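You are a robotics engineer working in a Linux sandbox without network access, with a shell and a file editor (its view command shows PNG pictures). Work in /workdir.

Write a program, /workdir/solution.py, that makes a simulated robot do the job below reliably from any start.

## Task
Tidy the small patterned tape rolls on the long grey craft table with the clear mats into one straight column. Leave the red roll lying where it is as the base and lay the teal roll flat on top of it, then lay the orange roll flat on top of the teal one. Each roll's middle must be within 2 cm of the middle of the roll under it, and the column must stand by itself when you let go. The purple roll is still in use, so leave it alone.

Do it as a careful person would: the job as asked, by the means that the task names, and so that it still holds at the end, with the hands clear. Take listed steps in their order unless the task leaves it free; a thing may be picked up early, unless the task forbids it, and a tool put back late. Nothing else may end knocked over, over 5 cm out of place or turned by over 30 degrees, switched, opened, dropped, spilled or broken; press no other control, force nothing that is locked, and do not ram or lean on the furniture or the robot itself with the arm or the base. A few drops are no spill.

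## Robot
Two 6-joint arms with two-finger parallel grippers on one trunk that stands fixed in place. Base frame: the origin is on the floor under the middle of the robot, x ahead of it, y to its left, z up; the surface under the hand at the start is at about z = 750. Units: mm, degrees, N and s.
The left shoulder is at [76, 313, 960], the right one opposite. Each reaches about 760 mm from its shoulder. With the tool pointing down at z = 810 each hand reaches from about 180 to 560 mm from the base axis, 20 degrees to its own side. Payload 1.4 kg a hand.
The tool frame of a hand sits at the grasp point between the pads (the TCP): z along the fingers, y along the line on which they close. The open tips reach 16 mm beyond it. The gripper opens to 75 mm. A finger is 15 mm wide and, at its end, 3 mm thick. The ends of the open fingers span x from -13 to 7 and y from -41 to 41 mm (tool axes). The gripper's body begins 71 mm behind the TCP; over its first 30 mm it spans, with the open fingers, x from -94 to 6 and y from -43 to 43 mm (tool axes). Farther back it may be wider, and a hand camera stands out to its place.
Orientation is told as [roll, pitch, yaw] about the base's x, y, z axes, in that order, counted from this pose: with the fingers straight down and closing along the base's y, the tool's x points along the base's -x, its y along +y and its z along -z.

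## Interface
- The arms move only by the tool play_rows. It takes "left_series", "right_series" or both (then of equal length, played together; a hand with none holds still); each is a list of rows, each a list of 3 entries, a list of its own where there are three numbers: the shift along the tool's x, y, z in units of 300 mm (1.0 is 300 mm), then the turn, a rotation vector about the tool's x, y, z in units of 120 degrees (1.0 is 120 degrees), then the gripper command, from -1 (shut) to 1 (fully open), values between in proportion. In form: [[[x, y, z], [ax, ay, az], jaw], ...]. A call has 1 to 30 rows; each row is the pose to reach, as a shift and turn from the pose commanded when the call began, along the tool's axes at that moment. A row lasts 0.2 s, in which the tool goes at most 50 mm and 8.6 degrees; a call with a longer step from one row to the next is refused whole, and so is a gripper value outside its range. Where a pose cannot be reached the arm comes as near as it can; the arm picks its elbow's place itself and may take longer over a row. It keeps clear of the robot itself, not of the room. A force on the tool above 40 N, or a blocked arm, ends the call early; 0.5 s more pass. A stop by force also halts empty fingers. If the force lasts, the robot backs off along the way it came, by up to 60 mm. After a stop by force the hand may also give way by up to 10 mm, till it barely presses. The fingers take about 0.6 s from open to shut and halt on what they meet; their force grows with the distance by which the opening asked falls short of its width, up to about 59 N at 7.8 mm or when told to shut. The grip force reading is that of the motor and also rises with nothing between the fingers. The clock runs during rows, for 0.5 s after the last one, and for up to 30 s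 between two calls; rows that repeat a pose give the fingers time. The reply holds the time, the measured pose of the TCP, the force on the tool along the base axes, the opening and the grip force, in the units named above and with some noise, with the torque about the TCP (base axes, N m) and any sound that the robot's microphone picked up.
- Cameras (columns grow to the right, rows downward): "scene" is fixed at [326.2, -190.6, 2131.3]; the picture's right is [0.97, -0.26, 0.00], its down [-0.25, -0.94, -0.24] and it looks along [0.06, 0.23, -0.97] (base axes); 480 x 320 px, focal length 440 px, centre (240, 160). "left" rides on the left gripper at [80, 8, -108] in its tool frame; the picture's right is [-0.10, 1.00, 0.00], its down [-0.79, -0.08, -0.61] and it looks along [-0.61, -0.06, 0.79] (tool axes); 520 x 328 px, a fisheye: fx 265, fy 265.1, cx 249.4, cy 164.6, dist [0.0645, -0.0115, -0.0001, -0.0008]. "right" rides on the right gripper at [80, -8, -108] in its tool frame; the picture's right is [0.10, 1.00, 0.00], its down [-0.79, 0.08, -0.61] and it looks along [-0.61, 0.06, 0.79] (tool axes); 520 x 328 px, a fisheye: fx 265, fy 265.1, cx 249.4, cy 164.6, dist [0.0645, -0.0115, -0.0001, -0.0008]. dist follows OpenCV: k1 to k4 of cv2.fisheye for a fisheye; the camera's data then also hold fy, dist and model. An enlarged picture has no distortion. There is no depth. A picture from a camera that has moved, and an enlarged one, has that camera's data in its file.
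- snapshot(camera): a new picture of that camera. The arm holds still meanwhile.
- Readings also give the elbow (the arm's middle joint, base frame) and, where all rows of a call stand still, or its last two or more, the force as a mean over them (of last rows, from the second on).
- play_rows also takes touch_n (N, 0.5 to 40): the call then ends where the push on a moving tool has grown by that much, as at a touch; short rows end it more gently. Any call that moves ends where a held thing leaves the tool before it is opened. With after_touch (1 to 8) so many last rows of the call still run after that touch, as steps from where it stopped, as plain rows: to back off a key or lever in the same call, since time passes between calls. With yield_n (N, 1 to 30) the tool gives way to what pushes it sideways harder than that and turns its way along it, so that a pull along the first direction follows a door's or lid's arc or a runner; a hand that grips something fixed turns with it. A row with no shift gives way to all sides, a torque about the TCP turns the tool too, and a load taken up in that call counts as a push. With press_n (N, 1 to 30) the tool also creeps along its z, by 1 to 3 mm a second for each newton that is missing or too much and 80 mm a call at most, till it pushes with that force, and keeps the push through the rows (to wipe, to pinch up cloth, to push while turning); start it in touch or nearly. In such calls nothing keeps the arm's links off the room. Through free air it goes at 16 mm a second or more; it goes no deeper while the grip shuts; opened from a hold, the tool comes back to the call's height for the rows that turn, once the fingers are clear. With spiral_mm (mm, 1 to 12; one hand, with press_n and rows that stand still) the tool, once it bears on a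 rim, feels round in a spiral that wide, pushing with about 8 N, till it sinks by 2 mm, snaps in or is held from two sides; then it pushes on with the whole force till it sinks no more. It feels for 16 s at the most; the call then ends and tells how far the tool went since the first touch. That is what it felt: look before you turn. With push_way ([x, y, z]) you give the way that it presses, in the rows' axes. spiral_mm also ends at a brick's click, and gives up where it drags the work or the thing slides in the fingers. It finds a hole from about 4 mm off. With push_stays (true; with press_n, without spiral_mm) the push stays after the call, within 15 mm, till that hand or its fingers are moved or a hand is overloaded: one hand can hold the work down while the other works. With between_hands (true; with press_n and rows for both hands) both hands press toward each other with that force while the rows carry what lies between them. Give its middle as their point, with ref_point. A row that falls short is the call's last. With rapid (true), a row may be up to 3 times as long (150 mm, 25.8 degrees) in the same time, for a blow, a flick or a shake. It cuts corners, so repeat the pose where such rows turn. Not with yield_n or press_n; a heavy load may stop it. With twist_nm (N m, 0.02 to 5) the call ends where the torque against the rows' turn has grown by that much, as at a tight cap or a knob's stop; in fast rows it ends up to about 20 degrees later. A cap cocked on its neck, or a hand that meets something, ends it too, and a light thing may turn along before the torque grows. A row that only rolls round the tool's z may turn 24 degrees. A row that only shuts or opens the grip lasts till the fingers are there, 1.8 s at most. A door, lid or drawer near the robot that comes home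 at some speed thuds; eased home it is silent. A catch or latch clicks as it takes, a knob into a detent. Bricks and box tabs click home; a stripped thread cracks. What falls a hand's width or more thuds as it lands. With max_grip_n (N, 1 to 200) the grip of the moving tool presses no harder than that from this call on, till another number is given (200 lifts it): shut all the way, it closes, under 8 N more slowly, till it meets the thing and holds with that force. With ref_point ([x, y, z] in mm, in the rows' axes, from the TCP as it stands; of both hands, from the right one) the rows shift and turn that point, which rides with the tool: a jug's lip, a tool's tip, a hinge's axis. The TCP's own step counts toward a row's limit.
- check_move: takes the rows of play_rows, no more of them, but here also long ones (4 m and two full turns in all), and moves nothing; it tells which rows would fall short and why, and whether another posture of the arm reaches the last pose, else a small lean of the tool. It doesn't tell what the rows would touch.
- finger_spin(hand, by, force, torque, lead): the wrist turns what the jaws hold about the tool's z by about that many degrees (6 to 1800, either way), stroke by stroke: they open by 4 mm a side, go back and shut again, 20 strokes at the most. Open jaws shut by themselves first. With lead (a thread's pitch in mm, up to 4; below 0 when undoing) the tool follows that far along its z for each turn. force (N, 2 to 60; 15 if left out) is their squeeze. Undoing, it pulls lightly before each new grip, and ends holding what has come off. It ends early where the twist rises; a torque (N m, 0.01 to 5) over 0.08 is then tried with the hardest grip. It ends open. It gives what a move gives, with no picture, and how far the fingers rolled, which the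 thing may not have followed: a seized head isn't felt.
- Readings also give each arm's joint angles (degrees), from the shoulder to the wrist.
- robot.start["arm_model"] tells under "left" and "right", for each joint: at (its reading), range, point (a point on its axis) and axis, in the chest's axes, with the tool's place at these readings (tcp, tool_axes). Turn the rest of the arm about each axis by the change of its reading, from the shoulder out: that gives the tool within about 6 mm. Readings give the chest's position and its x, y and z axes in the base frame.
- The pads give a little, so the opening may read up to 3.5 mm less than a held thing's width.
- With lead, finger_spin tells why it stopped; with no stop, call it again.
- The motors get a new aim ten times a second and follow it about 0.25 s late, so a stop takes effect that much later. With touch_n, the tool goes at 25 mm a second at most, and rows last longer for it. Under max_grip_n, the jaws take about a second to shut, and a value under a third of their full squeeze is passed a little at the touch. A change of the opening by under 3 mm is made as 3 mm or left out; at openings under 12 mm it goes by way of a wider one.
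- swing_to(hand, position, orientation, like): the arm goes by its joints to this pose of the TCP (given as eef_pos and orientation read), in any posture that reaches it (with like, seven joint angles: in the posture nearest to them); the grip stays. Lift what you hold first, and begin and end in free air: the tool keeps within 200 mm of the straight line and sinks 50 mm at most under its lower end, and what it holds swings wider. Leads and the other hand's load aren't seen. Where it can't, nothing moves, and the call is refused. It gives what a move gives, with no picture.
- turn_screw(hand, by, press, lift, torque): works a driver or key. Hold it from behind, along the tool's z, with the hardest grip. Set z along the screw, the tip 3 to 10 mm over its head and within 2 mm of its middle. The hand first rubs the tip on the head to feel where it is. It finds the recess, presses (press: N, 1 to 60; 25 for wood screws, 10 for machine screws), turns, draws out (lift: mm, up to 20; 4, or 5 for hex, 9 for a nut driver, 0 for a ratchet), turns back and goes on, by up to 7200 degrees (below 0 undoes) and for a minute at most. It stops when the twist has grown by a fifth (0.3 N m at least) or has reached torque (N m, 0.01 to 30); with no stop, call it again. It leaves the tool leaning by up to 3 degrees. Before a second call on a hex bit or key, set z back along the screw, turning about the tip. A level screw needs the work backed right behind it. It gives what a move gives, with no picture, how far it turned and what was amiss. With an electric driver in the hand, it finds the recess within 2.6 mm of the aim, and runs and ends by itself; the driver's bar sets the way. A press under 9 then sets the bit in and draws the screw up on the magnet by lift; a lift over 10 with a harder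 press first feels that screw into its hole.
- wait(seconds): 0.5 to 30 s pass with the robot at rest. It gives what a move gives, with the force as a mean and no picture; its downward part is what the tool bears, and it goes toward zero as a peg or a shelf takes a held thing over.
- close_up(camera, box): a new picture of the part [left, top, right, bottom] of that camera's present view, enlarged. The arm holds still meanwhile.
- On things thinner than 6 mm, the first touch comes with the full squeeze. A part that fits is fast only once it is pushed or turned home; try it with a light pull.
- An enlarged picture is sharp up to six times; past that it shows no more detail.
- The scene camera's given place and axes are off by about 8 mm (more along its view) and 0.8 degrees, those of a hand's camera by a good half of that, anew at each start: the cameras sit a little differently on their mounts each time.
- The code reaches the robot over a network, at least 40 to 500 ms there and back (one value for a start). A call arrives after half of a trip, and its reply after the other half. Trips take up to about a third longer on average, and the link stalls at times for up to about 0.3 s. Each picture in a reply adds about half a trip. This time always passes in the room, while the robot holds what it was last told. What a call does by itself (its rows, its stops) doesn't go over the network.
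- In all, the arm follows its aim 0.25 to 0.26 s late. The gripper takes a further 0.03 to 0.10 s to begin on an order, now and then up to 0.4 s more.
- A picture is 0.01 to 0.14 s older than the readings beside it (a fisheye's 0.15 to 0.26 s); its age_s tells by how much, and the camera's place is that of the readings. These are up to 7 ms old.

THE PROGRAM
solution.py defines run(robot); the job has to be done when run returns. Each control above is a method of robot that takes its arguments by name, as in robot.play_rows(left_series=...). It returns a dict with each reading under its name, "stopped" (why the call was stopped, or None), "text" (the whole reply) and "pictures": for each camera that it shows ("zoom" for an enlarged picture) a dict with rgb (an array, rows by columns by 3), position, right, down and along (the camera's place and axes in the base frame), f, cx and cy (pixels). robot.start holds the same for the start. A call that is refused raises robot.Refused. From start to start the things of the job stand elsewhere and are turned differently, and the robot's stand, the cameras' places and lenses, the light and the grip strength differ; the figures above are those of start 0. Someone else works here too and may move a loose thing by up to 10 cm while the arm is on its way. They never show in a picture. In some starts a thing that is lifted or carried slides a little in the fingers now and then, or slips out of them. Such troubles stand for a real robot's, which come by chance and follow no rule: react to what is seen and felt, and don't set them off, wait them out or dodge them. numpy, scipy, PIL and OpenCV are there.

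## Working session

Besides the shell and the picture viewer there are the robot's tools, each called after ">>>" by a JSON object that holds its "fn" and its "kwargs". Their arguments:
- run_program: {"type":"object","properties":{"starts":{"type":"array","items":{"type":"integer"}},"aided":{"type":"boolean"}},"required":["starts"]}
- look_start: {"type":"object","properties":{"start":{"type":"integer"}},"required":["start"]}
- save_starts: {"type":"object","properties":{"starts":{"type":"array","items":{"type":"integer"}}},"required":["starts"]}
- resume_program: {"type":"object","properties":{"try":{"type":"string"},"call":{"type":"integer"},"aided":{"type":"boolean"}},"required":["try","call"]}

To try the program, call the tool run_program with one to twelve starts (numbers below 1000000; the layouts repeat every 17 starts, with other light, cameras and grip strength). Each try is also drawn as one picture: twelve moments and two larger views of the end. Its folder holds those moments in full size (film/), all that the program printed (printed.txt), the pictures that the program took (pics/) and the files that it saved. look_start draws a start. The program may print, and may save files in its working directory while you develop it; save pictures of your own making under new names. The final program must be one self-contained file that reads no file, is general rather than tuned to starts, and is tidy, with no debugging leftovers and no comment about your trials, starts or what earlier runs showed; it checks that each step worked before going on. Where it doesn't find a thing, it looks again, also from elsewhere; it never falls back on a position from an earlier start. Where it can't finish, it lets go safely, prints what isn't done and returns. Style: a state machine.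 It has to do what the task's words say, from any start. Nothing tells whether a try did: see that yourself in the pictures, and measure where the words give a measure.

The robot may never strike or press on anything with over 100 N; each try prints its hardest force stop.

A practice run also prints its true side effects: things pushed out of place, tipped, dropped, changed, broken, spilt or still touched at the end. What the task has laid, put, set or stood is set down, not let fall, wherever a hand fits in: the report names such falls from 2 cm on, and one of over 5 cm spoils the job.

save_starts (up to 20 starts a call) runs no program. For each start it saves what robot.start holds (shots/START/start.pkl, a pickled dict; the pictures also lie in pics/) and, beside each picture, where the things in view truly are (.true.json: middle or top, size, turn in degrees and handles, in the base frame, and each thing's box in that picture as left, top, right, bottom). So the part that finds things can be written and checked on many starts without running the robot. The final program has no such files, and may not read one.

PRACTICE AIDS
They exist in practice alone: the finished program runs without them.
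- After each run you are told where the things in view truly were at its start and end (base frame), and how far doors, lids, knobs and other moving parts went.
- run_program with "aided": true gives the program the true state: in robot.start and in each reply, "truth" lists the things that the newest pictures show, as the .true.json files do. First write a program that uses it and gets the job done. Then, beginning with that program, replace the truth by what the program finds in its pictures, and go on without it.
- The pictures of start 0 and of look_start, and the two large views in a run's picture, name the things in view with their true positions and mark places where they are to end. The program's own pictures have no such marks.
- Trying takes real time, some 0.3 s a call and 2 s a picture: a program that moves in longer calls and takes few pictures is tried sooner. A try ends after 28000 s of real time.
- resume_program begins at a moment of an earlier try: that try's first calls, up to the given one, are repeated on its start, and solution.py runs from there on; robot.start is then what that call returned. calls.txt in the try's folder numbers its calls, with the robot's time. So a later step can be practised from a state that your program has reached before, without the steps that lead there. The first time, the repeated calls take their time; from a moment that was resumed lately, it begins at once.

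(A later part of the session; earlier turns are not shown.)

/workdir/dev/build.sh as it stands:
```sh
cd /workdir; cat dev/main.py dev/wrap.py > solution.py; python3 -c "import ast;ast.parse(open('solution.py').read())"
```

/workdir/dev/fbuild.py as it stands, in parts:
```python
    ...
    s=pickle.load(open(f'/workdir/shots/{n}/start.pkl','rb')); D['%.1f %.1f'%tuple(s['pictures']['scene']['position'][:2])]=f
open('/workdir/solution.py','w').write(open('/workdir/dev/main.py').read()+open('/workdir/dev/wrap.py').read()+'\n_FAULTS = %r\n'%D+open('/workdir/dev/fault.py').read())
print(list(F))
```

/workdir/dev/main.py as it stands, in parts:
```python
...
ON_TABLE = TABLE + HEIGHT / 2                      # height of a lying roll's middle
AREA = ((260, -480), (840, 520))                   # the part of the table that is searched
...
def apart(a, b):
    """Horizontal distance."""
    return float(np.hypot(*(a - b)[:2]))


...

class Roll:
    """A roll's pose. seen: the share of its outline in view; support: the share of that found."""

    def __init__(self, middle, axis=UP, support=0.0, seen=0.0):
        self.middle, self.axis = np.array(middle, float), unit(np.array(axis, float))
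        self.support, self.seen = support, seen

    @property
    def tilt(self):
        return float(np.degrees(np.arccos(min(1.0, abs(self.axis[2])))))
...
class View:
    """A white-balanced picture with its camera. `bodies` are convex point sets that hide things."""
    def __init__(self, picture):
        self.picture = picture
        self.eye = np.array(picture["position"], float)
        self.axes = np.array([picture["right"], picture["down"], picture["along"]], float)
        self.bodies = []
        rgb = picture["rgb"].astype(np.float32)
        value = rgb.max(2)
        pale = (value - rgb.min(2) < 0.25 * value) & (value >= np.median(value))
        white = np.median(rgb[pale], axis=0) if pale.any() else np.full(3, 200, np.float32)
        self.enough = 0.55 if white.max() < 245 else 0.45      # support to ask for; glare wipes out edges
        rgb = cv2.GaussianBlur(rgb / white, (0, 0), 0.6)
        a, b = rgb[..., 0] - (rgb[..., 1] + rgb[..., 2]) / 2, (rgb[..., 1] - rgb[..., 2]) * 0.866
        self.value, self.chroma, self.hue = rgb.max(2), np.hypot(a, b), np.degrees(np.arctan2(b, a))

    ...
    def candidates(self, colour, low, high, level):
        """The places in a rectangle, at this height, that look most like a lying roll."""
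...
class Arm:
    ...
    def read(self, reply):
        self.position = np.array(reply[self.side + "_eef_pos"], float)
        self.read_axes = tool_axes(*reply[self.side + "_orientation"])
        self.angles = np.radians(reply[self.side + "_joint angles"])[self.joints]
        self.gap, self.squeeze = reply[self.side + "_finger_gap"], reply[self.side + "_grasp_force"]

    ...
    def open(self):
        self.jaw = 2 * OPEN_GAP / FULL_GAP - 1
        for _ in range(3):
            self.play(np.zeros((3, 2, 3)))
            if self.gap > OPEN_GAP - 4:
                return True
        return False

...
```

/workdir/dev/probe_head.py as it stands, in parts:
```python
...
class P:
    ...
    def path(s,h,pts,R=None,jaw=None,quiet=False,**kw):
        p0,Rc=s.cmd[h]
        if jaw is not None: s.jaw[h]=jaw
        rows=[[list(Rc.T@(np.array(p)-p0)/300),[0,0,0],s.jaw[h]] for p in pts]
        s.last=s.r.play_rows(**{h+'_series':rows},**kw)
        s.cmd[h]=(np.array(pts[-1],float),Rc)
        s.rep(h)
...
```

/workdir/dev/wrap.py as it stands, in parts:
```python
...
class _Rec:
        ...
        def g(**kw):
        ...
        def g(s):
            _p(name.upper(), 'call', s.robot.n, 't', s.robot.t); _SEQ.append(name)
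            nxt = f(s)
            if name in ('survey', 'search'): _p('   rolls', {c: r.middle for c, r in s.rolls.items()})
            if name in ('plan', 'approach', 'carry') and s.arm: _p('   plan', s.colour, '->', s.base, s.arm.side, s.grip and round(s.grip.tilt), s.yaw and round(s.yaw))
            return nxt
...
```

View /workdir/dev/o.png

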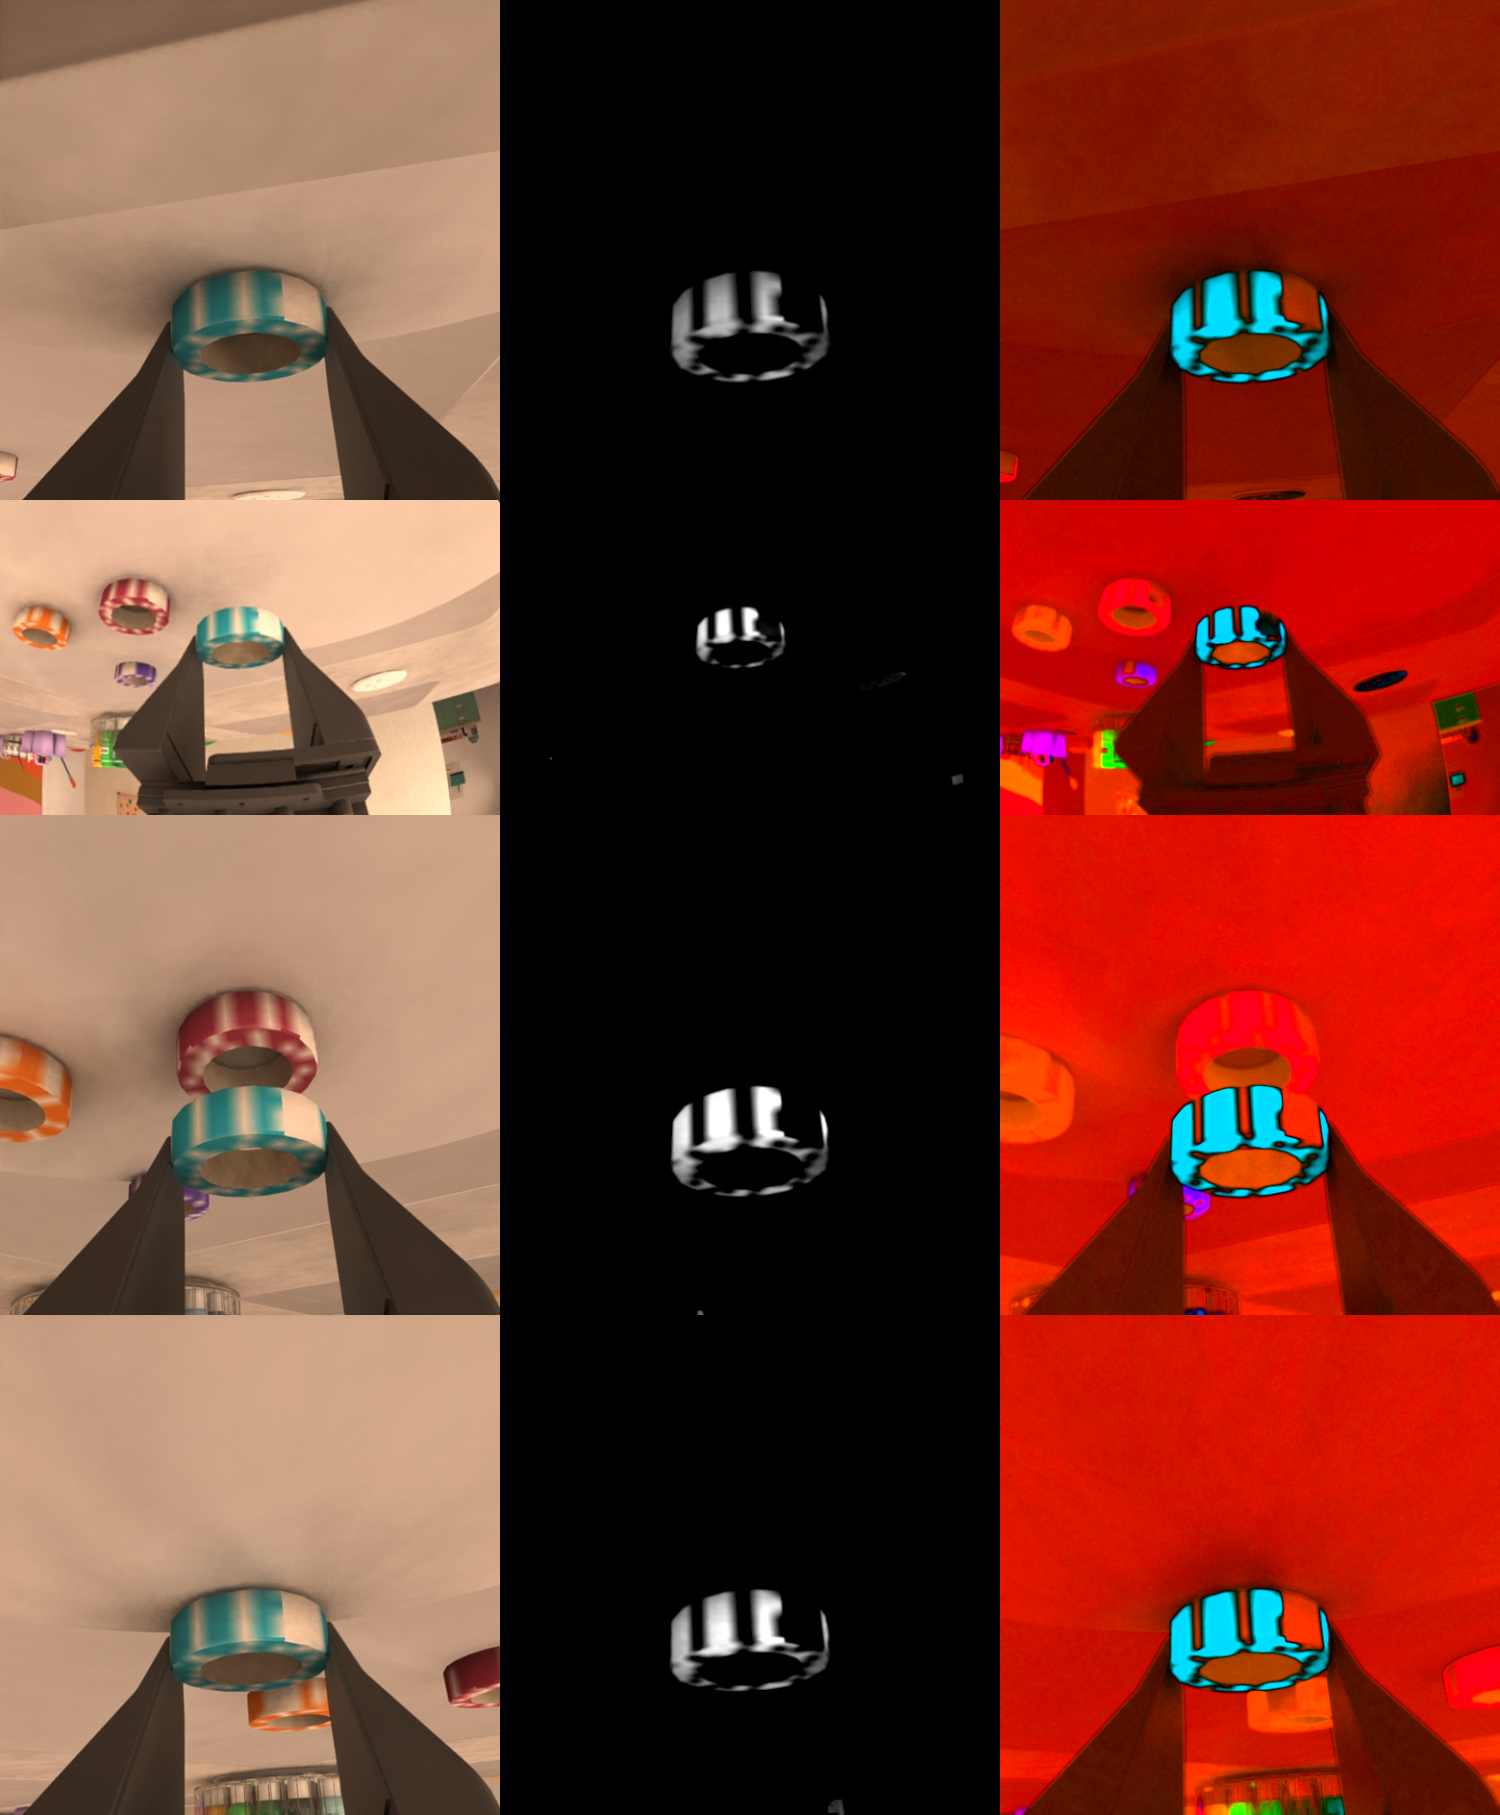

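```bash
cd /workdir && cat dev/replay.py; cat dev/stats.py | head -40; cat > dev/white.py <<'EOF'
import pickle,sys,glob,numpy as np
from multiprocessing import Pool
np.set_printoptions(linewidth=220,suppress=True,precision=2)
def old(rgb):
    value=rgb.max(2); pale=(value-rgb.min(2)<0.25*value)&(value>=np.median(value))
    return (np.median(rgb[pale],axis=0) if pale.any() else np.full(3,200.)), pale.mean()
def new(rgb,q=50,s=0.15):
    value=rgb.mean(2); bright=rgb[value>=np.percentile(value,q)]
    white=np.median(bright,axis=0)
    for _ in range(2):
        b=bright/white; white=np.median(bright[np.ptp(b,axis=1)<=s*b.max(1)],axis=0)
    return white,(np.ptp(b,axis=1)<=s*b.max(1)).mean()
def job(r):
    st,log=pickle.load(open(r+'/log.pkl','rb')); out=[]
    for i,(k,kw,rep) in enumerate(log[:70]):
        for c,p in rep.get('pictures',{}).items():
            if k not in('snapshot','close_up'): continue
            rgb=p['rgb'][::2,::2].astype(np.float32); o,fo=old(rgb); n,fn=new(rgb)
            out.append((r,i+1,kw['camera'],k,o,fo,n,fn))
    return out
if __name__=='__main__':
    R=[r for r in sorted(glob.glob('runs/01*')) if glob.glob(r+'/log.pkl')]
    A=sum(Pool(4).map(job,R),[]); pickle.dump(A,open('dev/white.pkl','wb'))
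    d=lambda x:np.ptp(x[4]/x[6])/ (x[4]/x[6]).max()
    A.sort(key=lambda x:-d(x)); seen={}
    for x in A:
        key=(x[0],x[2],x[3])
        if key in seen: continue
        seen[key]=1
        if len(seen)<25: print(*x,round(d(x),3))
    sat={}
    for x in A: sat.setdefault((x[0],x[2]),[]).append(np.ptp(x[6])/x[6].max())
    S=sorted(((np.median(v),np.ptp(v),k) for k,v in sat.items()),reverse=True)
    print(S[:12]); print(np.percentile([s[0] for s in S],[50,75,90,95,100])); print(sorted(S,key=lambda s:-s[1])[:8])
EOF
nproc; OMP_NUM_THREADS=1 python3 dev/white.py
```

```text
"""Replays logged looks, optionally degraded, and compares with what the run found."""
import sys; sys.path.insert(0,'dev')
import main; from main import *
import pickle, glob, copy, collections
from multiprocessing import Pool
np.set_printoptions(linewidth=220,suppress=True,precision=1)
cv2.setNumThreads(1)
def degrade(rgb,mode,rng):
    if mode=='none': return rgb
    x=rgb.astype(np.float32); mat=np.median(x[:len(x)//3].reshape(-1,3),0)
    if mode.startswith('over'): x=x*float(mode[4:])/mat.mean()
    if mode=='warm': x=x/mat*[310,280,240]
    if mode=='cold': x=x/mat*[250,285,320]
    if mode=='dark': x=x*75/mat.mean()+rng.normal(0,4,x.shape)
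    if mode=='blur': x=cv2.GaussianBlur(x,(0,0),1.5)+rng.normal(0,4,x.shape)
    if mode=='pale': g=x.mean(2,keepdims=True); x=g+0.55*(x-g)
    return np.clip(x,0,255).astype(np.uint8)
class Fake:
    def __init__(s,st): s.start=st
    def snapshot(s,**k): return s.rep
    close_up=snapshot
    def wait(s,**k): return s.last
def R(t): return t and Roll(*t)
def looks(r):
    st,log=pickle.load(open(f'{r}/log.pkl','rb')); O=pickle.load(open(f'{r}/obs.pkl','rb'))
    for o in O:
        f=Fake(st); j=Job(f); a=j.arm=j.arms[o['side']=='right']
        f.last=[rep for k,kw,rep in log[:o['n']] if 'left_eef_pos' in rep][-1]; a.read(f.last)
        a.skew,a.mounts,a.jaw=o['skew'].copy(),list(o['mounts']),o['jaw']
        j.rolls={c:R(t) for c,t in o['rolls'].items()}; j.held,j.grip,j.colour,j.base=R(o['held']),R(o['grip']),o['colour'],o['base']
        k,kw,rep=log[o['n']-1]; f.rep=copy.deepcopy(rep)
        yield o,j,f,k=='close_up'
def one(args):
    r,mode=args; rng=np.random.default_rng(0); out=[]
    for o,j,f,close in looks(r):
        p=list(f.rep['pictures'].values())[0]; p['rgb']=degrade(p['rgb'],mode,rng)
        seen=j.observe(close)
        need=[('held' if o['held'] else 'target',o['colour'])]
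        if o['base'] and o['state'] in ('carry','centre','touch_down','inspect'): need.append(('base',o['base']))
        if o['base']=='teal' and o['state'] in('carry','inspect'): need.append(('under','red'))
        for role,c in need:
            if c not in o['seen']: continue
            d=j.rolls[c].middle-o['after'][c][0] if c in seen else None
            out.append((role,r[5:],o['n'],o['state'],c,d,j.rolls[c].support if c in seen else 0))
    return out
if __name__=='__main__':
    modes=sys.argv[1].split(','); runs=sys.argv[2:]
    with Pool(2) as P:
        for mode in modes:
            res=sum(P.map(one,[(r,mode) for r in runs]),[])
            print('==',mode)
            for role in ('target','held','base','under'):
                rs=[x for x in res if x[0]==role]; ok=[x for x in rs if x[5] is not None]; e=np.array([np.linalg.norm(x[5]) for x in ok])
                print('  %-6s %d/%d err med %.1f p95 %.1f max %.1f  support p5 %.2f'%(role,len(ok),len(rs),np.median(e),np.percentile(e,95),e.max(),np.percentile([x[6] for x in ok],5)),
                      'missed',dict(collections.Counter((x[3],x[4]) for x in rs if x[5] is None)),'bad',[(x[1][4:],x[2],x[4],round(float(np.linalg.norm(x[5])))) for x in ok if np.linalg.norm(x[5])>4.5][:6])
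import pickle,sys,numpy as np,re
np.set_printoptions(linewidth=200,suppress=True,precision=1)
for r in sys.argv[1:]:
    O=pickle.load(open(f'{r}/obs.pkl','rb')); st,log=pickle.load(open(f'{r}/log.pkl','rb'))
    tg=[o['after'][o['colour']][2] if o['colour'] in o['seen'] else 0 for o in O if not o['held']]
    hd=[o['after'][o['colour']][2] if o['colour'] in o['seen'] else 0 for o in O if o['held']]
    bs=[o['after'][o['base']][2] if o['base'] in o['seen'] else 0 for o in O if o['base'] and o['state'] in('carry','centre','touch_down','inspect')]
    slides=[(b['n'],round(float(np.linalg.norm(b['held'][0]-a['held'][0])),1),round(float(np.degrees(np.linalg.norm(b['held'][1]-a['held'][1]))))) for a,b in zip(O,O[1:]) if a['held'] and b['held'] and a['state']!='take' and (np.linalg.norm(b['held'][0]-a['held'][0])>2.2 or np.linalg.norm(b['held'][1]-a['held'][1])>0.06)]
    jumps=[(o['n'],c,round(float(np.hypot(*(o['after'][c][0]-o['rolls'][c][0])[:2])))) for o in O for c in o['seen'] if not(o['held'] and c==o['colour']) and np.hypot(*(o['after'][c][0]-o['rolls'][c][0])[:2])>30]
    errs=[np.array([float(x) for x in m.split()]) for m in re.findall(r'err \[([^\]]*)\]',open(f'{r}/dev.txt').read())]
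    print(r[5:],'target %.2f held %.2f base %.2f'%(min(tg or [9]),min(hd or [9]),min(bs or [9])),'slides',slides,'jumps',jumps,'zerr %.0f %.0f'%(min(e[2] for e in errs),max(e[2] for e in errs)),'waits',sum(k=='wait' for k,_,_ in log), 'lean',sorted({round(float(np.degrees(np.arccos(abs(o['grip'][1][2]))))) for o in O}))
2
runs/019_start77 55 left close_up [214.5 224.  192. ] 0.00272189349112426 [207. 165. 135.] 0.98404506311195 0.271
runs/019_start77 38 left snapshot [200. 197. 168.] 0.0008208255159474672 [207. 166. 135.] 0.9907773999720527 0.224
runs/014_start45 60 scene close_up [190. 202. 192.] 0.37776041666666665 [181. 187. 176.] 0.7423156801661475 0.038
runs/015_start45 35 scene close_up [191. 202. 193.] 0.37473958333333335 [181. 186. 176.] 0.7433202154101077 0.038
runs/012_start19 52 right snapshot [182. 189. 197.] 0.4803939962476548 [180. 188. 198.] 0.9177271244115042 0.016
runs/019_start70 50 right snapshot [197. 196. 194.] 0.4836772983114446 [195. 196. 195.] 0.9310651025844745 0.015
runs/015_start46 69 left close_up [152. 151. 147.] 0.36494082840236686 [149. 146. 142.] 0.8383479778704772 0.015
runs/015_start53 55 right snapshot [210. 213. 209.] 0.47868198874296436 [208. 214. 210.] 0.9052833543918761 0.014
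runs/019_start76 21 left snapshot [213. 208. 206.] 0.48712476547842404 [209. 207. 204.] 0.9242332290742729 0.014
runs/015_start51 35 left snapshot [152. 158. 160.] 0.46686210131332084 [150. 157. 160.] 0.9434394428083953 0.013
runs/010_start2 42 right snapshot [160. 170. 178.] 0.49345684803001877 [159. 169. 179.] 0.9523386757628148 0.012
runs/012_start27 46 right snapshot [190. 179. 163.] 0.49971857410881804 [191. 179. 162.] 0.98837969012507 0.011
runs/015_start53 50 left close_up [180. 189. 187.] 0.4697485207100592 [178. 189. 187.] 0.9532291359480979 0.011
runs/018_start67 37 left snapshot [188. 197. 200.] 0.4724202626641651 [186. 196. 200.] 0.9633070351524206 0.011
runs/019_start79 3 scene snapshot [213. 205. 195.] 0.4872135416666667 [213. 204. 193.] 0.9827595160201485 0.01
runs/010_start3 66 scene snapshot [209. 207. 196.] 0.4900260416666667 [209. 206. 194.] 0.9849573183427025 0.01
runs/018_start58 3 scene snapshot [209. 195. 183.] 0.498671875 [210. 194. 182.] 0.9881595346904861 0.01
runs/013_start34 64 left snapshot [190. 195. 190.] 0.45841932457786116 [188. 192. 189.] 0.943228582117471 0.01
runs/019_start76 35 right snapshot [205. 204. 198.] 0.4755393996247655 [204. 202. 198.] 0.9306699101796407 0.01
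runs/012_start29 43 left close_up [124. 121. 113.] 0.4187130177514793 [123. 119. 111.] 0.9291980687706076 0.01
runs/010_start4 70 scene snapshot [212. 214. 207.] 0.48244791666666664 [212. 213. 205.] 0.9764852772864426 0.01
runs/014_start40 54 right close_up [197. 192. 177.] 0.42181952662721894 [193. 188. 175.] 0.9437331835250288 0.01
runs/011_start13 50 right snapshot [208. 210. 207.] 0.4931519699812383 [206. 210. 207.] 0.9764705882352941 0.01
runs/013_start33 63 left snapshot [217. 216. 210.] 0.46550187617260785 [215. 215. 210.] 0.9510423986882174 0.009
[(np.float32(0.34883815), np.float32(0.013153762), ('runs/019_start77', 'left')), (np.float32(0.1574074), np.float32(0.04831154), ('runs/017_start50', 'right')), (np.float32(0.15562677), np.float32(0.06550334), ('runs/015_start50', 'right')), (np.float32(0.1482499), np.float32(0.010099664), ('runs/012_start27', 'right')), (np.float32(0.140516), np.float32(0.00871408), ('runs/015_start54', 'scene')), (np.float32(0.13855314), np.float32(0.016308367), ('runs/014_start43', 'left')), (np.float32(0.1372521), np.float32(0.01570341), ('runs/016_start43', 'left')), (np.float32(0.13694897), np.float32(0.013286948), ('runs/013_start31', 'right')), (np.float32(0.13636364), np.float32(0.01601918), ('runs/017_start43', 'left')), (np.float32(0.13574661), np.float32(0.056582637), ('runs/019_start73', 'left')), (np.float32(0.13399586), np.float32(0.011125654), ('runs/012_start29', 'scene')), (np.float32(0.12790698), np.float32(0.00463289), ('runs/017_start44', 'left'))]
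[0.05 0.08 0.11 0.13 0.35]
[(np.float32(0.15562677), np.float32(0.06550334), ('runs/015_start50', 'right')), (np.float32(0.13574661), np.float32(0.056582637), ('runs/019_start73', 'left')), (np.float32(0.1574074), np.float32(0.04831154), ('runs/017_start50', 'right')), (np.float32(0.10441715), np.float32(0.048282795), ('runs/011_start26', 'left')), (np.float32(0.094827585), np.float32(0.04393849), ('runs/015_start50', 'left')), (np.float32(0.09701307), np.float32(0.029704683), ('runs/017_start50', 'left')), (np.float32(0.08040201), np.float32(0.029301003), ('runs/014_start40', 'right')), (np.float32(0.06400046), np.float32(0.026717786), ('runs/015_start54', 'left'))]
```

```bash
cd /workdir && python3 - <<'EOF'
p='dev/main.py'
s=open(p).read()
def rep(a,b,n=1):
    global s
    assert s.count(a)==n,(a,s.count(a))
    s=s.replace(a,b)
rep('''        value = rgb.max(2)
        pale = (value - rgb.min(2) < 0.25 * value) & (value >= np.median(value))
        white = np.median(rgb[pale], axis=0) if pale.any() else np.full(3, 200, np.float32)
''','''        white = table_colour(rgb)
''')
rep('''class Roll:
''','''def table_colour(rgb):
    """What grey looks like in this picture: the colour that prevails in its brighter half."""
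    value = rgb.mean(2)
    bright = rgb[value >= np.median(value)] + 1e-3
    grey = np.median(bright, axis=0)
    for _ in range(2):
        tinge = np.ptp(bright / grey, axis=1) / (bright / grey).max(1)
        grey = np.median(bright[tinge <= np.percentile(tinge, 70)], axis=0)
    return grey


class Roll:
''')
open(p,'w').write(s)
EOF
OMP_NUM_THREADS=1 python3 dev/replay.py none runs/019_start77; df -h /workdir | tail -1; du -sh runs shots
```

```text
== none
  target 75/75 err med 1.1 p95 3.3 max 4.4  support p5 0.81 missed {} bad []
  held   43/43 err med 1.3 p95 3.1 max 3.7  support p5 0.80 missed {} bad []
  base   35/35 err med 1.3 p95 4.8 max 5.6  support p5 0.74 missed {} bad [('start77', 179, 'red', 5), ('start77', 267, 'red', 6), ('start77', 355, 'red', 5), ('start77', 363, 'red', 5)]
/dev/vda        252G  5.7G   76G   7% /
4.2G	runs
121M	shots
numpy/_core/fromnumeric.py:3860: RuntimeWarning: Mean of empty slice.
  return _methods._mean(a, axis=axis, dtype=dtype,
numpy/_core/_methods.py:144: RuntimeWarning: invalid value encountered in scalar divide
  ret = ret.dtype.type(ret / rcount)
Traceback (most recent call last):
  File "/workdir/dev/replay.py", line 54, in <module>
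    print('  %-6s %d/%d err med %.1f p95 %.1f max %.1f  support p5 %.2f'%(role,len(ok),len(rs),np.median(e),np.percentile(e,95),e.max(),np.percentile([x[6] for x in ok],5)),
                                                                                                            ~~~~~~~~~~~~~^^^^^^
IndexError: index -1 is out of bounds for axis 0 with size 0
```

>>> {"fn": "save_starts", "kwargs": {"starts": [1000,1001,1002,1003,1004,1005,1006,1007,1008,1009,1010,1011,1012,1013,1014,1015,1016,1017,1018,1019]}}

```text
shots/1000: start.pkl, pics/000_scene.true.json, pics/000_right.true.json, pics/000_left.true.json
shots/1001: start.pkl, pics/000_scene.true.json, pics/000_right.true.json, pics/000_left.true.json
shots/1002: start.pkl, pics/000_scene.true.json, pics/000_right.true.json, pics/000_left.true.json
shots/1003: start.pkl, pics/000_scene.true.json, pics/000_right.true.json, pics/000_left.true.json
shots/1004: start.pkl, pics/000_scene.true.json, pics/000_right.true.json, pics/000_left.true.json
shots/1005: start.pkl, pics/000_scene.true.json, pics/000_right.true.json, pics/000_left.true.json
shots/1006: start.pkl, pics/000_scene.true.json, pics/000_right.true.json, pics/000_left.true.json
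shots/1007: start.pkl, pics/000_scene.true.json, pics/000_right.true.json, pics/000_left.true.json
shots/1008: start.pkl, pics/000_scene.true.json, pics/000_right.true.json, pics/000_left.true.json
shots/1009: start.pkl, pics/000_scene.true.json, pics/000_right.true.json, pics/000_left.true.json
shots/1010: start.pkl, pics/000_scene.true.json, pics/000_right.true.json, pics/000_left.true.json
shots/1011: start.pkl, pics/000_scene.true.json, pics/000_right.true.json, pics/000_left.true.json
shots/1012: start.pkl, pics/000_scene.true.json, pics/000_right.true.json, pics/000_left.true.json
shots/1013: start.pkl, pics/000_scene.true.json, pics/000_right.true.json, pics/000_left.true.json
shots/1014: start.pkl, pics/000_scene.true.json, pics/000_right.true.json, pics/000_left.true.json
shots/1015: start.pkl, pics/000_scene.true.json, pics/000_right.true.json, pics/000_left.true.json
shots/1016: start.pkl, pics/000_scene.true.json, pics/000_right.true.json, pics/000_left.true.json
shots/1017: start.pkl, pics/000_scene.true.json, pics/000_right.true.json, pics/000_left.true.json
shots/1018: start.pkl, pics/000_scene.true.json, pics/000_right.true.json, pics/000_left.true.json
shots/1019: start.pkl, pics/000_scene.true.json, pics/000_right.true.json, pics/000_left.true.json
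```

>>> {"fn": "save_starts", "kwargs": {"starts": [1020,1021,1022,1023,1024,1025,1026,1027,1028,1029,1030,1031,1032,1033,1034,1035,1036,1037,1038,1039]}}

```text
shots/1020: start.pkl, pics/000_scene.true.json, pics/000_right.true.json, pics/000_left.true.json
shots/1021: start.pkl, pics/000_scene.true.json, pics/000_right.true.json, pics/000_left.true.json
shots/1022: start.pkl, pics/000_scene.true.json, pics/000_right.true.json, pics/000_left.true.json
shots/1023: start.pkl, pics/000_scene.true.json, pics/000_right.true.json, pics/000_left.true.json
shots/1024: start.pkl, pics/000_scene.true.json, pics/000_right.true.json, pics/000_left.true.json
shots/1025: start.pkl, pics/000_scene.true.json, pics/000_right.true.json, pics/000_left.true.json
shots/1026: start.pkl, pics/000_scene.true.json, pics/000_right.true.json, pics/000_left.true.json
shots/1027: start.pkl, pics/000_scene.true.json, pics/000_right.true.json, pics/000_left.true.json
shots/1028: start.pkl, pics/000_scene.true.json, pics/000_right.true.json, pics/000_left.true.json
shots/1029: start.pkl, pics/000_scene.true.json, pics/000_right.true.json, pics/000_left.true.json
shots/1030: start.pkl, pics/000_scene.true.json, pics/000_right.true.json, pics/000_left.true.json
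shots/1031: start.pkl, pics/000_scene.true.json, pics/000_right.true.json, pics/000_left.true.json
shots/1032: start.pkl, pics/000_scene.true.json, pics/000_right.true.json, pics/000_left.true.json
shots/1033: start.pkl, pics/000_scene.true.json, pics/000_right.true.json, pics/000_left.true.json
shots/1034: start.pkl, pics/000_scene.true.json, pics/000_right.true.json, pics/000_left.true.json
shots/1035: start.pkl, pics/000_scene.true.json, pics/000_right.true.json, pics/000_left.true.json
shots/1036: start.pkl, pics/000_scene.true.json, pics/000_right.true.json, pics/000_left.true.json
shots/1037: start.pkl, pics/000_scene.true.json, pics/000_right.true.json, pics/000_left.true.json
shots/1038: start.pkl, pics/000_scene.true.json, pics/000_right.true.json, pics/000_left.true.json
shots/1039: start.pkl, pics/000_scene.true.json, pics/000_right.true.json, pics/000_left.true.json
```

>>> {"fn": "save_starts", "kwargs": {"starts": [1040,1041,1042,1043,1044,1045,1046,1047,1048,1049,1050,1051,1052,1053,1054,1055,1056,1057,1058,1059]}}

```text
shots/1040: start.pkl, pics/000_scene.true.json, pics/000_right.true.json, pics/000_left.true.json
shots/1041: start.pkl, pics/000_scene.true.json, pics/000_right.true.json, pics/000_left.true.json
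shots/1042: start.pkl, pics/000_scene.true.json, pics/000_right.true.json, pics/000_left.true.json
shots/1043: start.pkl, pics/000_scene.true.json, pics/000_right.true.json, pics/000_left.true.json
shots/1044: start.pkl, pics/000_scene.true.json, pics/000_right.true.json, pics/000_left.true.json
shots/1045: start.pkl, pics/000_scene.true.json, pics/000_right.true.json, pics/000_left.true.json
shots/1046: start.pkl, pics/000_scene.true.json, pics/000_right.true.json, pics/000_left.true.json
shots/1047: start.pkl, pics/000_scene.true.json, pics/000_right.true.json, pics/000_left.true.json
shots/1048: start.pkl, pics/000_scene.true.json, pics/000_right.true.json, pics/000_left.true.json
shots/1049: start.pkl, pics/000_scene.true.json, pics/000_right.true.json, pics/000_left.true.json
shots/1050: start.pkl, pics/000_scene.true.json, pics/000_right.true.json, pics/000_left.true.json
shots/1051: start.pkl, pics/000_scene.true.json, pics/000_right.true.json, pics/000_left.true.json
shots/1052: start.pkl, pics/000_scene.true.json, pics/000_right.true.json, pics/000_left.true.json
shots/1053: start.pkl, pics/000_scene.true.json, pics/000_right.true.json, pics/000_left.true.json
shots/1054: start.pkl, pics/000_scene.true.json, pics/000_right.true.json, pics/000_left.true.json
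shots/1055: start.pkl, pics/000_scene.true.json, pics/000_right.true.json, pics/000_left.true.json
shots/1056: start.pkl, pics/000_scene.true.json, pics/000_right.true.json, pics/000_left.true.json
shots/1057: start.pkl, pics/000_scene.true.json, pics/000_right.true.json, pics/000_left.true.json
shots/1058: start.pkl, pics/000_scene.true.json, pics/000_right.true.json, pics/000_left.true.json
shots/1059: start.pkl, pics/000_scene.true.json, pics/000_right.true.json, pics/000_left.true.json
```

>>> {"fn": "save_starts", "kwargs": {"starts": [1060,1061,1062,1063,1064,1065,1066,1067,1068,1069,1070,1071,1072,1073,1074,1075,1076,1077,1078,1079]}}

```text
shots/1060: start.pkl, pics/000_scene.true.json, pics/000_right.true.json, pics/000_left.true.json
shots/1061: start.pkl, pics/000_scene.true.json, pics/000_right.true.json, pics/000_left.true.json
shots/1062: start.pkl, pics/000_scene.true.json, pics/000_right.true.json, pics/000_left.true.json
shots/1063: start.pkl, pics/000_scene.true.json, pics/000_right.true.json, pics/000_left.true.json
shots/1064: start.pkl, pics/000_scene.true.json, pics/000_right.true.json, pics/000_left.true.json
shots/1065: start.pkl, pics/000_scene.true.json, pics/000_right.true.json, pics/000_left.true.json
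shots/1066: start.pkl, pics/000_scene.true.json, pics/000_right.true.json, pics/000_left.true.json
shots/1067: start.pkl, pics/000_scene.true.json, pics/000_right.true.json, pics/000_left.true.json
shots/1068: start.pkl, pics/000_scene.true.json, pics/000_right.true.json, pics/000_left.true.json
shots/1069: start.pkl, pics/000_scene.true.json, pics/000_right.true.json, pics/000_left.true.json
shots/1070: start.pkl, pics/000_scene.true.json, pics/000_right.true.json, pics/000_left.true.json
shots/1071: start.pkl, pics/000_scene.true.json, pics/000_right.true.json, pics/000_left.true.json
shots/1072: start.pkl, pics/000_scene.true.json, pics/000_right.true.json, pics/000_left.true.json
shots/1073: start.pkl, pics/000_scene.true.json, pics/000_right.true.json, pics/000_left.true.json
shots/1074: start.pkl, pics/000_scene.true.json, pics/000_right.true.json, pics/000_left.true.json
shots/1075: start.pkl, pics/000_scene.true.json, pics/000_right.true.json, pics/000_left.true.json
shots/1076: start.pkl, pics/000_scene.true.json, pics/000_right.true.json, pics/000_left.true.json
shots/1077: start.pkl, pics/000_scene.true.json, pics/000_right.true.json, pics/000_left.true.json
shots/1078: start.pkl, pics/000_scene.true.json, pics/000_right.true.json, pics/000_left.true.json
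shots/1079: start.pkl, pics/000_scene.true.json, pics/000_right.true.json, pics/000_left.true.json
```

>>> {"fn": "save_starts", "kwargs": {"starts": [1080,1081,1082,1083,1084,1085,1086,1087,1088,1089,1090,1091,1092,1093,1094,1095,1096,1097,1098,1099]}}

```text
shots/1080: start.pkl, pics/000_scene.true.json, pics/000_right.true.json, pics/000_left.true.json
shots/1081: start.pkl, pics/000_scene.true.json, pics/000_right.true.json, pics/000_left.true.json
shots/1082: start.pkl, pics/000_scene.true.json, pics/000_right.true.json, pics/000_left.true.json
shots/1083: start.pkl, pics/000_scene.true.json, pics/000_right.true.json, pics/000_left.true.json
shots/1084: start.pkl, pics/000_scene.true.json, pics/000_right.true.json, pics/000_left.true.json
shots/1085: start.pkl, pics/000_scene.true.json, pics/000_right.true.json, pics/000_left.true.json
shots/1086: start.pkl, pics/000_scene.true.json, pics/000_right.true.json, pics/000_left.true.json
shots/1087: start.pkl, pics/000_scene.true.json, pics/000_right.true.json, pics/000_left.true.json
shots/1088: start.pkl, pics/000_scene.true.json, pics/000_right.true.json, pics/000_left.true.json
shots/1089: start.pkl, pics/000_scene.true.json, pics/000_right.true.json, pics/000_left.true.json
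shots/1090: start.pkl, pics/000_scene.true.json, pics/000_right.true.json, pics/000_left.true.json
shots/1091: start.pkl, pics/000_scene.true.json, pics/000_right.true.json, pics/000_left.true.json
shots/1092: start.pkl, pics/000_scene.true.json, pics/000_right.true.json, pics/000_left.true.json
shots/1093: start.pkl, pics/000_scene.true.json, pics/000_right.true.json, pics/000_left.true.json
shots/1094: start.pkl, pics/000_scene.true.json, pics/000_right.true.json, pics/000_left.true.json
shots/1095: start.pkl, pics/000_scene.true.json, pics/000_right.true.json, pics/000_left.true.json
shots/1096: start.pkl, pics/000_scene.true.json, pics/000_right.true.json, pics/000_left.true.json
shots/1097: start.pkl, pics/000_scene.true.json, pics/000_right.true.json, pics/000_left.true.json
shots/1098: start.pkl, pics/000_scene.true.json, pics/000_right.true.json, pics/000_left.true.json
shots/1099: start.pkl, pics/000_scene.true.json, pics/000_right.true.json, pics/000_left.true.json
```

>>> {"fn": "save_starts", "kwargs": {"starts": [1100,1101,1102,1103,1104,1105,1106,1107,1108,1109,1110,1111,1112,1113,1114,1115,1116,1117,1118,1119]}}

```text
shots/1100: start.pkl, pics/000_scene.true.json, pics/000_right.true.json, pics/000_left.true.json
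shots/1101: start.pkl, pics/000_scene.true.json, pics/000_right.true.json, pics/000_left.true.json
shots/1102: start.pkl, pics/000_scene.true.json, pics/000_right.true.json, pics/000_left.true.json
shots/1103: start.pkl, pics/000_scene.true.json, pics/000_right.true.json, pics/000_left.true.json
shots/1104: start.pkl, pics/000_scene.true.json, pics/000_right.true.json, pics/000_left.true.json
shots/1105: start.pkl, pics/000_scene.true.json, pics/000_right.true.json, pics/000_left.true.json
shots/1106: start.pkl, pics/000_scene.true.json, pics/000_right.true.json, pics/000_left.true.json
shots/1107: start.pkl, pics/000_scene.true.json, pics/000_right.true.json, pics/000_left.true.json
shots/1108: start.pkl, pics/000_scene.true.json, pics/000_right.true.json, pics/000_left.true.json
shots/1109: start.pkl, pics/000_scene.true.json, pics/000_right.true.json, pics/000_left.true.json
shots/1110: start.pkl, pics/000_scene.true.json, pics/000_right.true.json, pics/000_left.true.json
shots/1111: start.pkl, pics/000_scene.true.json, pics/000_right.true.json, pics/000_left.true.json
shots/1112: start.pkl, pics/000_scene.true.json, pics/000_right.true.json, pics/000_left.true.json
shots/1113: start.pkl, pics/000_scene.true.json, pics/000_right.true.json, pics/000_left.true.json
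shots/1114: start.pkl, pics/000_scene.true.json, pics/000_right.true.json, pics/000_left.true.json
shots/1115: start.pkl, pics/000_scene.true.json, pics/000_right.true.json, pics/000_left.true.json
shots/1116: start.pkl, pics/000_scene.true.json, pics/000_right.true.json, pics/000_left.true.json
shots/1117: start.pkl, pics/000_scene.true.json, pics/000_right.true.json, pics/000_left.true.json
shots/1118: start.pkl, pics/000_scene.true.json, pics/000_right.true.json, pics/000_left.true.json
shots/1119: start.pkl, pics/000_scene.true.json, pics/000_right.true.json, pics/000_left.true.json
```

>>> {"fn": "save_starts", "kwargs": {"starts": [1120,1121,1122,1123,1124,1125,1126,1127,1128,1129,1130,1131,1132,1133,1134,1135,1136,1137,1138,1139]}}

```text
shots/1120: start.pkl, pics/000_scene.true.json, pics/000_right.true.json, pics/000_left.true.json
shots/1121: start.pkl, pics/000_scene.true.json, pics/000_right.true.json, pics/000_left.true.json
shots/1122: start.pkl, pics/000_scene.true.json, pics/000_right.true.json, pics/000_left.true.json
shots/1123: start.pkl, pics/000_scene.true.json, pics/000_right.true.json, pics/000_left.true.json
shots/1124: start.pkl, pics/000_scene.true.json, pics/000_right.true.json, pics/000_left.true.json
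shots/1125: start.pkl, pics/000_scene.true.json, pics/000_right.true.json, pics/000_left.true.json
shots/1126: start.pkl, pics/000_scene.true.json, pics/000_right.true.json, pics/000_left.true.json
shots/1127: start.pkl, pics/000_scene.true.json, pics/000_right.true.json, pics/000_left.true.json
shots/1128: start.pkl, pics/000_scene.true.json, pics/000_right.true.json, pics/000_left.true.json
shots/1129: start.pkl, pics/000_scene.true.json, pics/000_right.true.json, pics/000_left.true.json
shots/1130: start.pkl, pics/000_scene.true.json, pics/000_right.true.json, pics/000_left.true.json
shots/1131: start.pkl, pics/000_scene.true.json, pics/000_right.true.json, pics/000_left.true.json
shots/1132: start.pkl, pics/000_scene.true.json, pics/000_right.true.json, pics/000_left.true.json
shots/1133: start.pkl, pics/000_scene.true.json, pics/000_right.true.json, pics/000_left.true.json
shots/1134: start.pkl, pics/000_scene.true.json, pics/000_right.true.json, pics/000_left.true.json
shots/1135: start.pkl, pics/000_scene.true.json, pics/000_right.true.json, pics/000_left.true.json
shots/1136: start.pkl, pics/000_scene.true.json, pics/000_right.true.json, pics/000_left.true.json
shots/1137: start.pkl, pics/000_scene.true.json, pics/000_right.true.json, pics/000_left.true.json
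shots/1138: start.pkl, pics/000_scene.true.json, pics/000_right.true.json, pics/000_left.true.json
shots/1139: start.pkl, pics/000_scene.true.json, pics/000_right.true.json, pics/000_left.true.json
```

>>> {"fn": "save_starts", "kwargs": {"starts": [1140,1141,1142,1143,1144,1145,1146,1147,1148,1149,1150,1151,1152,1153,1154,1155,1156,1157,1158,1159]}}

```text
shots/1140: start.pkl, pics/000_scene.true.json, pics/000_right.true.json, pics/000_left.true.json
shots/1141: start.pkl, pics/000_scene.true.json, pics/000_right.true.json, pics/000_left.true.json
shots/1142: start.pkl, pics/000_scene.true.json, pics/000_right.true.json, pics/000_left.true.json
shots/1143: start.pkl, pics/000_scene.true.json, pics/000_right.true.json, pics/000_left.true.json
shots/1144: start.pkl, pics/000_scene.true.json, pics/000_right.true.json, pics/000_left.true.json
shots/1145: start.pkl, pics/000_scene.true.json, pics/000_right.true.json, pics/000_left.true.json
shots/1146: start.pkl, pics/000_scene.true.json, pics/000_right.true.json, pics/000_left.true.json
shots/1147: start.pkl, pics/000_scene.true.json, pics/000_right.true.json, pics/000_left.true.json
shots/1148: start.pkl, pics/000_scene.true.json, pics/000_right.true.json, pics/000_left.true.json
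shots/1149: start.pkl, pics/000_scene.true.json, pics/000_right.true.json, pics/000_left.true.json
shots/1150: start.pkl, pics/000_scene.true.json, pics/000_right.true.json, pics/000_left.true.json
shots/1151: start.pkl, pics/000_scene.true.json, pics/000_right.true.json, pics/000_left.true.json
shots/1152: start.pkl, pics/000_scene.true.json, pics/000_right.true.json, pics/000_left.true.json
shots/1153: start.pkl, pics/000_scene.true.json, pics/000_right.true.json, pics/000_left.true.json
shots/1154: start.pkl, pics/000_scene.true.json, pics/000_right.true.json, pics/000_left.true.json
shots/1155: start.pkl, pics/000_scene.true.json, pics/000_right.true.json, pics/000_left.true.json
shots/1156: start.pkl, pics/000_scene.true.json, pics/000_right.true.json, pics/000_left.true.json
shots/1157: start.pkl, pics/000_scene.true.json, pics/000_right.true.json, pics/000_left.true.json
shots/1158: start.pkl, pics/000_scene.true.json, pics/000_right.true.json, pics/000_left.true.json
shots/1159: start.pkl, pics/000_scene.true.json, pics/000_right.true.json, pics/000_left.true.json
```

```bash
cd /workdir && sed -i 's/                rs=\[x for x in res if x\[0\]==role\]; ok=\[x for x in rs if x\[5\] is not None\]; e=np.array(\[np.linalg.norm(x\[5\]) for x in ok\])/&\n                if not ok: continue/' dev/replay.py && cat > dev/cams.py <<'EOF'
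import pickle,sys,glob,numpy as np,os,cv2
sys.path.insert(0,'dev'); from main import *
np.set_printoptions(linewidth=220,suppress=True,precision=2)
A=[]
for d in glob.glob('shots/*'):
    n=int(d.split('/')[1]); st=pickle.load(open(d+'/start.pkl','rb'))
    for c,p in st['pictures'].items():
        rgb=p['rgb'].astype(np.float32); w=table_colour(rgb); g=rgb.mean(2)
        br=g>=np.median(g)
        hp=rgb-cv2.GaussianBlur(rgb,(0,0),1.5); noise=1.48*np.median(abs(hp[br]))
        gr=np.hypot(*np.gradient(cv2.GaussianBlur(g,(0,0),0.5))); sharp=np.percentile(gr,99.7)/w.mean()
        A.append(dict(n=n,c=c,w=w,sat=np.ptp(w)/w.max(),lum=w.mean(),clip=(rgb.max(2)>=254).mean(),noise=noise/w.mean(),sharp=sharp))
pickle.dump(A,open('dev/cams.pkl','wb')); print(len(A))
for k,sg in (('sat',-1),('lum',1),('lum',-1),('clip',-1),('noise',-1),('sharp',1)):
    print(k,np.percentile([a[k] for a in A],[0,1,5,50,95,99,100]),[(a['n'],a['c'],round(float(a[k]),3)) for a in sorted(A,key=lambda a:sg*a[k])[:9]])
for a in sorted(A,key=lambda a:-a['sat'])[:12]: print(a['n'],a['c'],a['w'])
EOF
OMP_NUM_THREADS=1 python3 dev/cams.py
```

```text
651
sat [0.   0.01 0.01 0.05 0.13 0.16 0.23] [(1116, 'right', 0.232), (1011, 'right', 0.231), (1068, 'scene', 0.169), (1142, 'scene', 0.169), (1073, 'left', 0.168), (26, 'right', 0.161), (1047, 'scene', 0.161), (1136, 'scene', 0.161), (1094, 'left', 0.16)]
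lum [141.   147.5  156.5  194.33 231.67 241.   255.  ] [(52, 'left', 141.001), (1159, 'left', 141.334), (45, 'left', 141.668), (1137, 'left', 143.334), (29, 'left', 143.668), (1140, 'left', 146.668), (1065, 'left', 147.001), (1030, 'left', 148.001), (35, 'left', 148.001)]
lum [141.   147.5  156.5  194.33 231.67 241.   255.  ] [(4, 'right', 255.001), (1024, 'left', 254.668), (1060, 'left', 248.001), (55, 'right', 242.668), (1074, 'left', 241.334), (1060, 'right', 241.334), (50, 'left', 241.001), (1014, 'left', 241.001), (1147, 'right', 240.668)]
clip [0.   0.   0.   0.   0.07 0.22 0.64] [(4, 'right', 0.637), (1024, 'left', 0.337), (1060, 'left', 0.264), (12, 'left', 0.257), (1114, 'scene', 0.237), (47, 'right', 0.228), (50, 'left', 0.223), (3, 'right', 0.222), (1095, 'right', 0.197)]
noise [0.   0.   0.   0.01 0.01 0.02 0.02] [(1148, 'left', 0.019), (1097, 'left', 0.018), (1020, 'left', 0.018), (1143, 'left', 0.017), (1003, 'left', 0.017), (1034, 'scene', 0.016), (1007, 'left', 0.016), (1075, 'left', 0.016), (1107, 'left', 0.015)]
sharp [0.2  0.21 0.22 0.31 0.44 0.49 0.53] [(1042, 'right', 0.197), (50, 'right', 0.199), (1124, 'right', 0.2), (1115, 'right', 0.203), (1061, 'left', 0.204), (1159, 'right', 0.204), (1085, 'right', 0.206), (1057, 'right', 0.206), (12, 'left', 0.206)]
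1116 right [228. 198. 175.]
1011 right [242. 208. 186.]
1068 scene [201. 180. 167.]
1142 scene [182. 197. 219.]
1073 left [208. 193. 173.]
26 right [188. 206. 224.]
1047 scene [224. 202. 188.]
1136 scene [224. 202. 188.]
1094 left [206. 191. 173.]
1116 left [167. 155. 141.]
1119 left [222. 206. 188.]
27 right [199. 186. 169.]
```

```bash
cd /workdir && sh dev/build.sh && cat > dev/scenechk.py <<'EOF'
import pickle,sys,glob,json,numpy as np
sys.path.insert(0,'dev'); from main import *
from multiprocessing import Pool
def one(d):
    st=pickle.load(open(d+'/start.pkl','rb')); v=View(st['pictures']['scene'])
    t=json.load(open(d+'/pics/000_scene.true.json')); t=t['things'] if isinstance(t,dict) else t
    T=[np.array(x['centre']) for x in t if x['name']=='washi tape']
    if len(T)<4: return []
    out=[]
    for c,p in zip(('teal','red','orange','purple'),T):
        G=v.candidates(c,*AREA,ON_TABLE); e=[apart(g.middle,p) for g in G]
        k=[i for i,x in enumerate(e) if x<45]
        out.append((d,c,k[0] if k else -1,len(G),min(e,default=-1)))
    return out
if __name__=='__main__':
    R=sum(Pool(2).map(one,sorted(glob.glob('shots/*'))),[])
    print(len(R),'first',sum(r[2]==0 for r in R),'later',[r[:4] for r in R if r[2]>0],'\nmissed',[r for r in R if r[2]<0])
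    print(np.percentile([r[4] for r in R if r[2]>=0],[50,90,99,100]))
EOF
OMP_NUM_THREADS=1 python3 dev/scenechk.py
```

```text
868 first 868 later [] 
missed []
[12.36931688 22.12458642 30.86991521 37.12142239]
```

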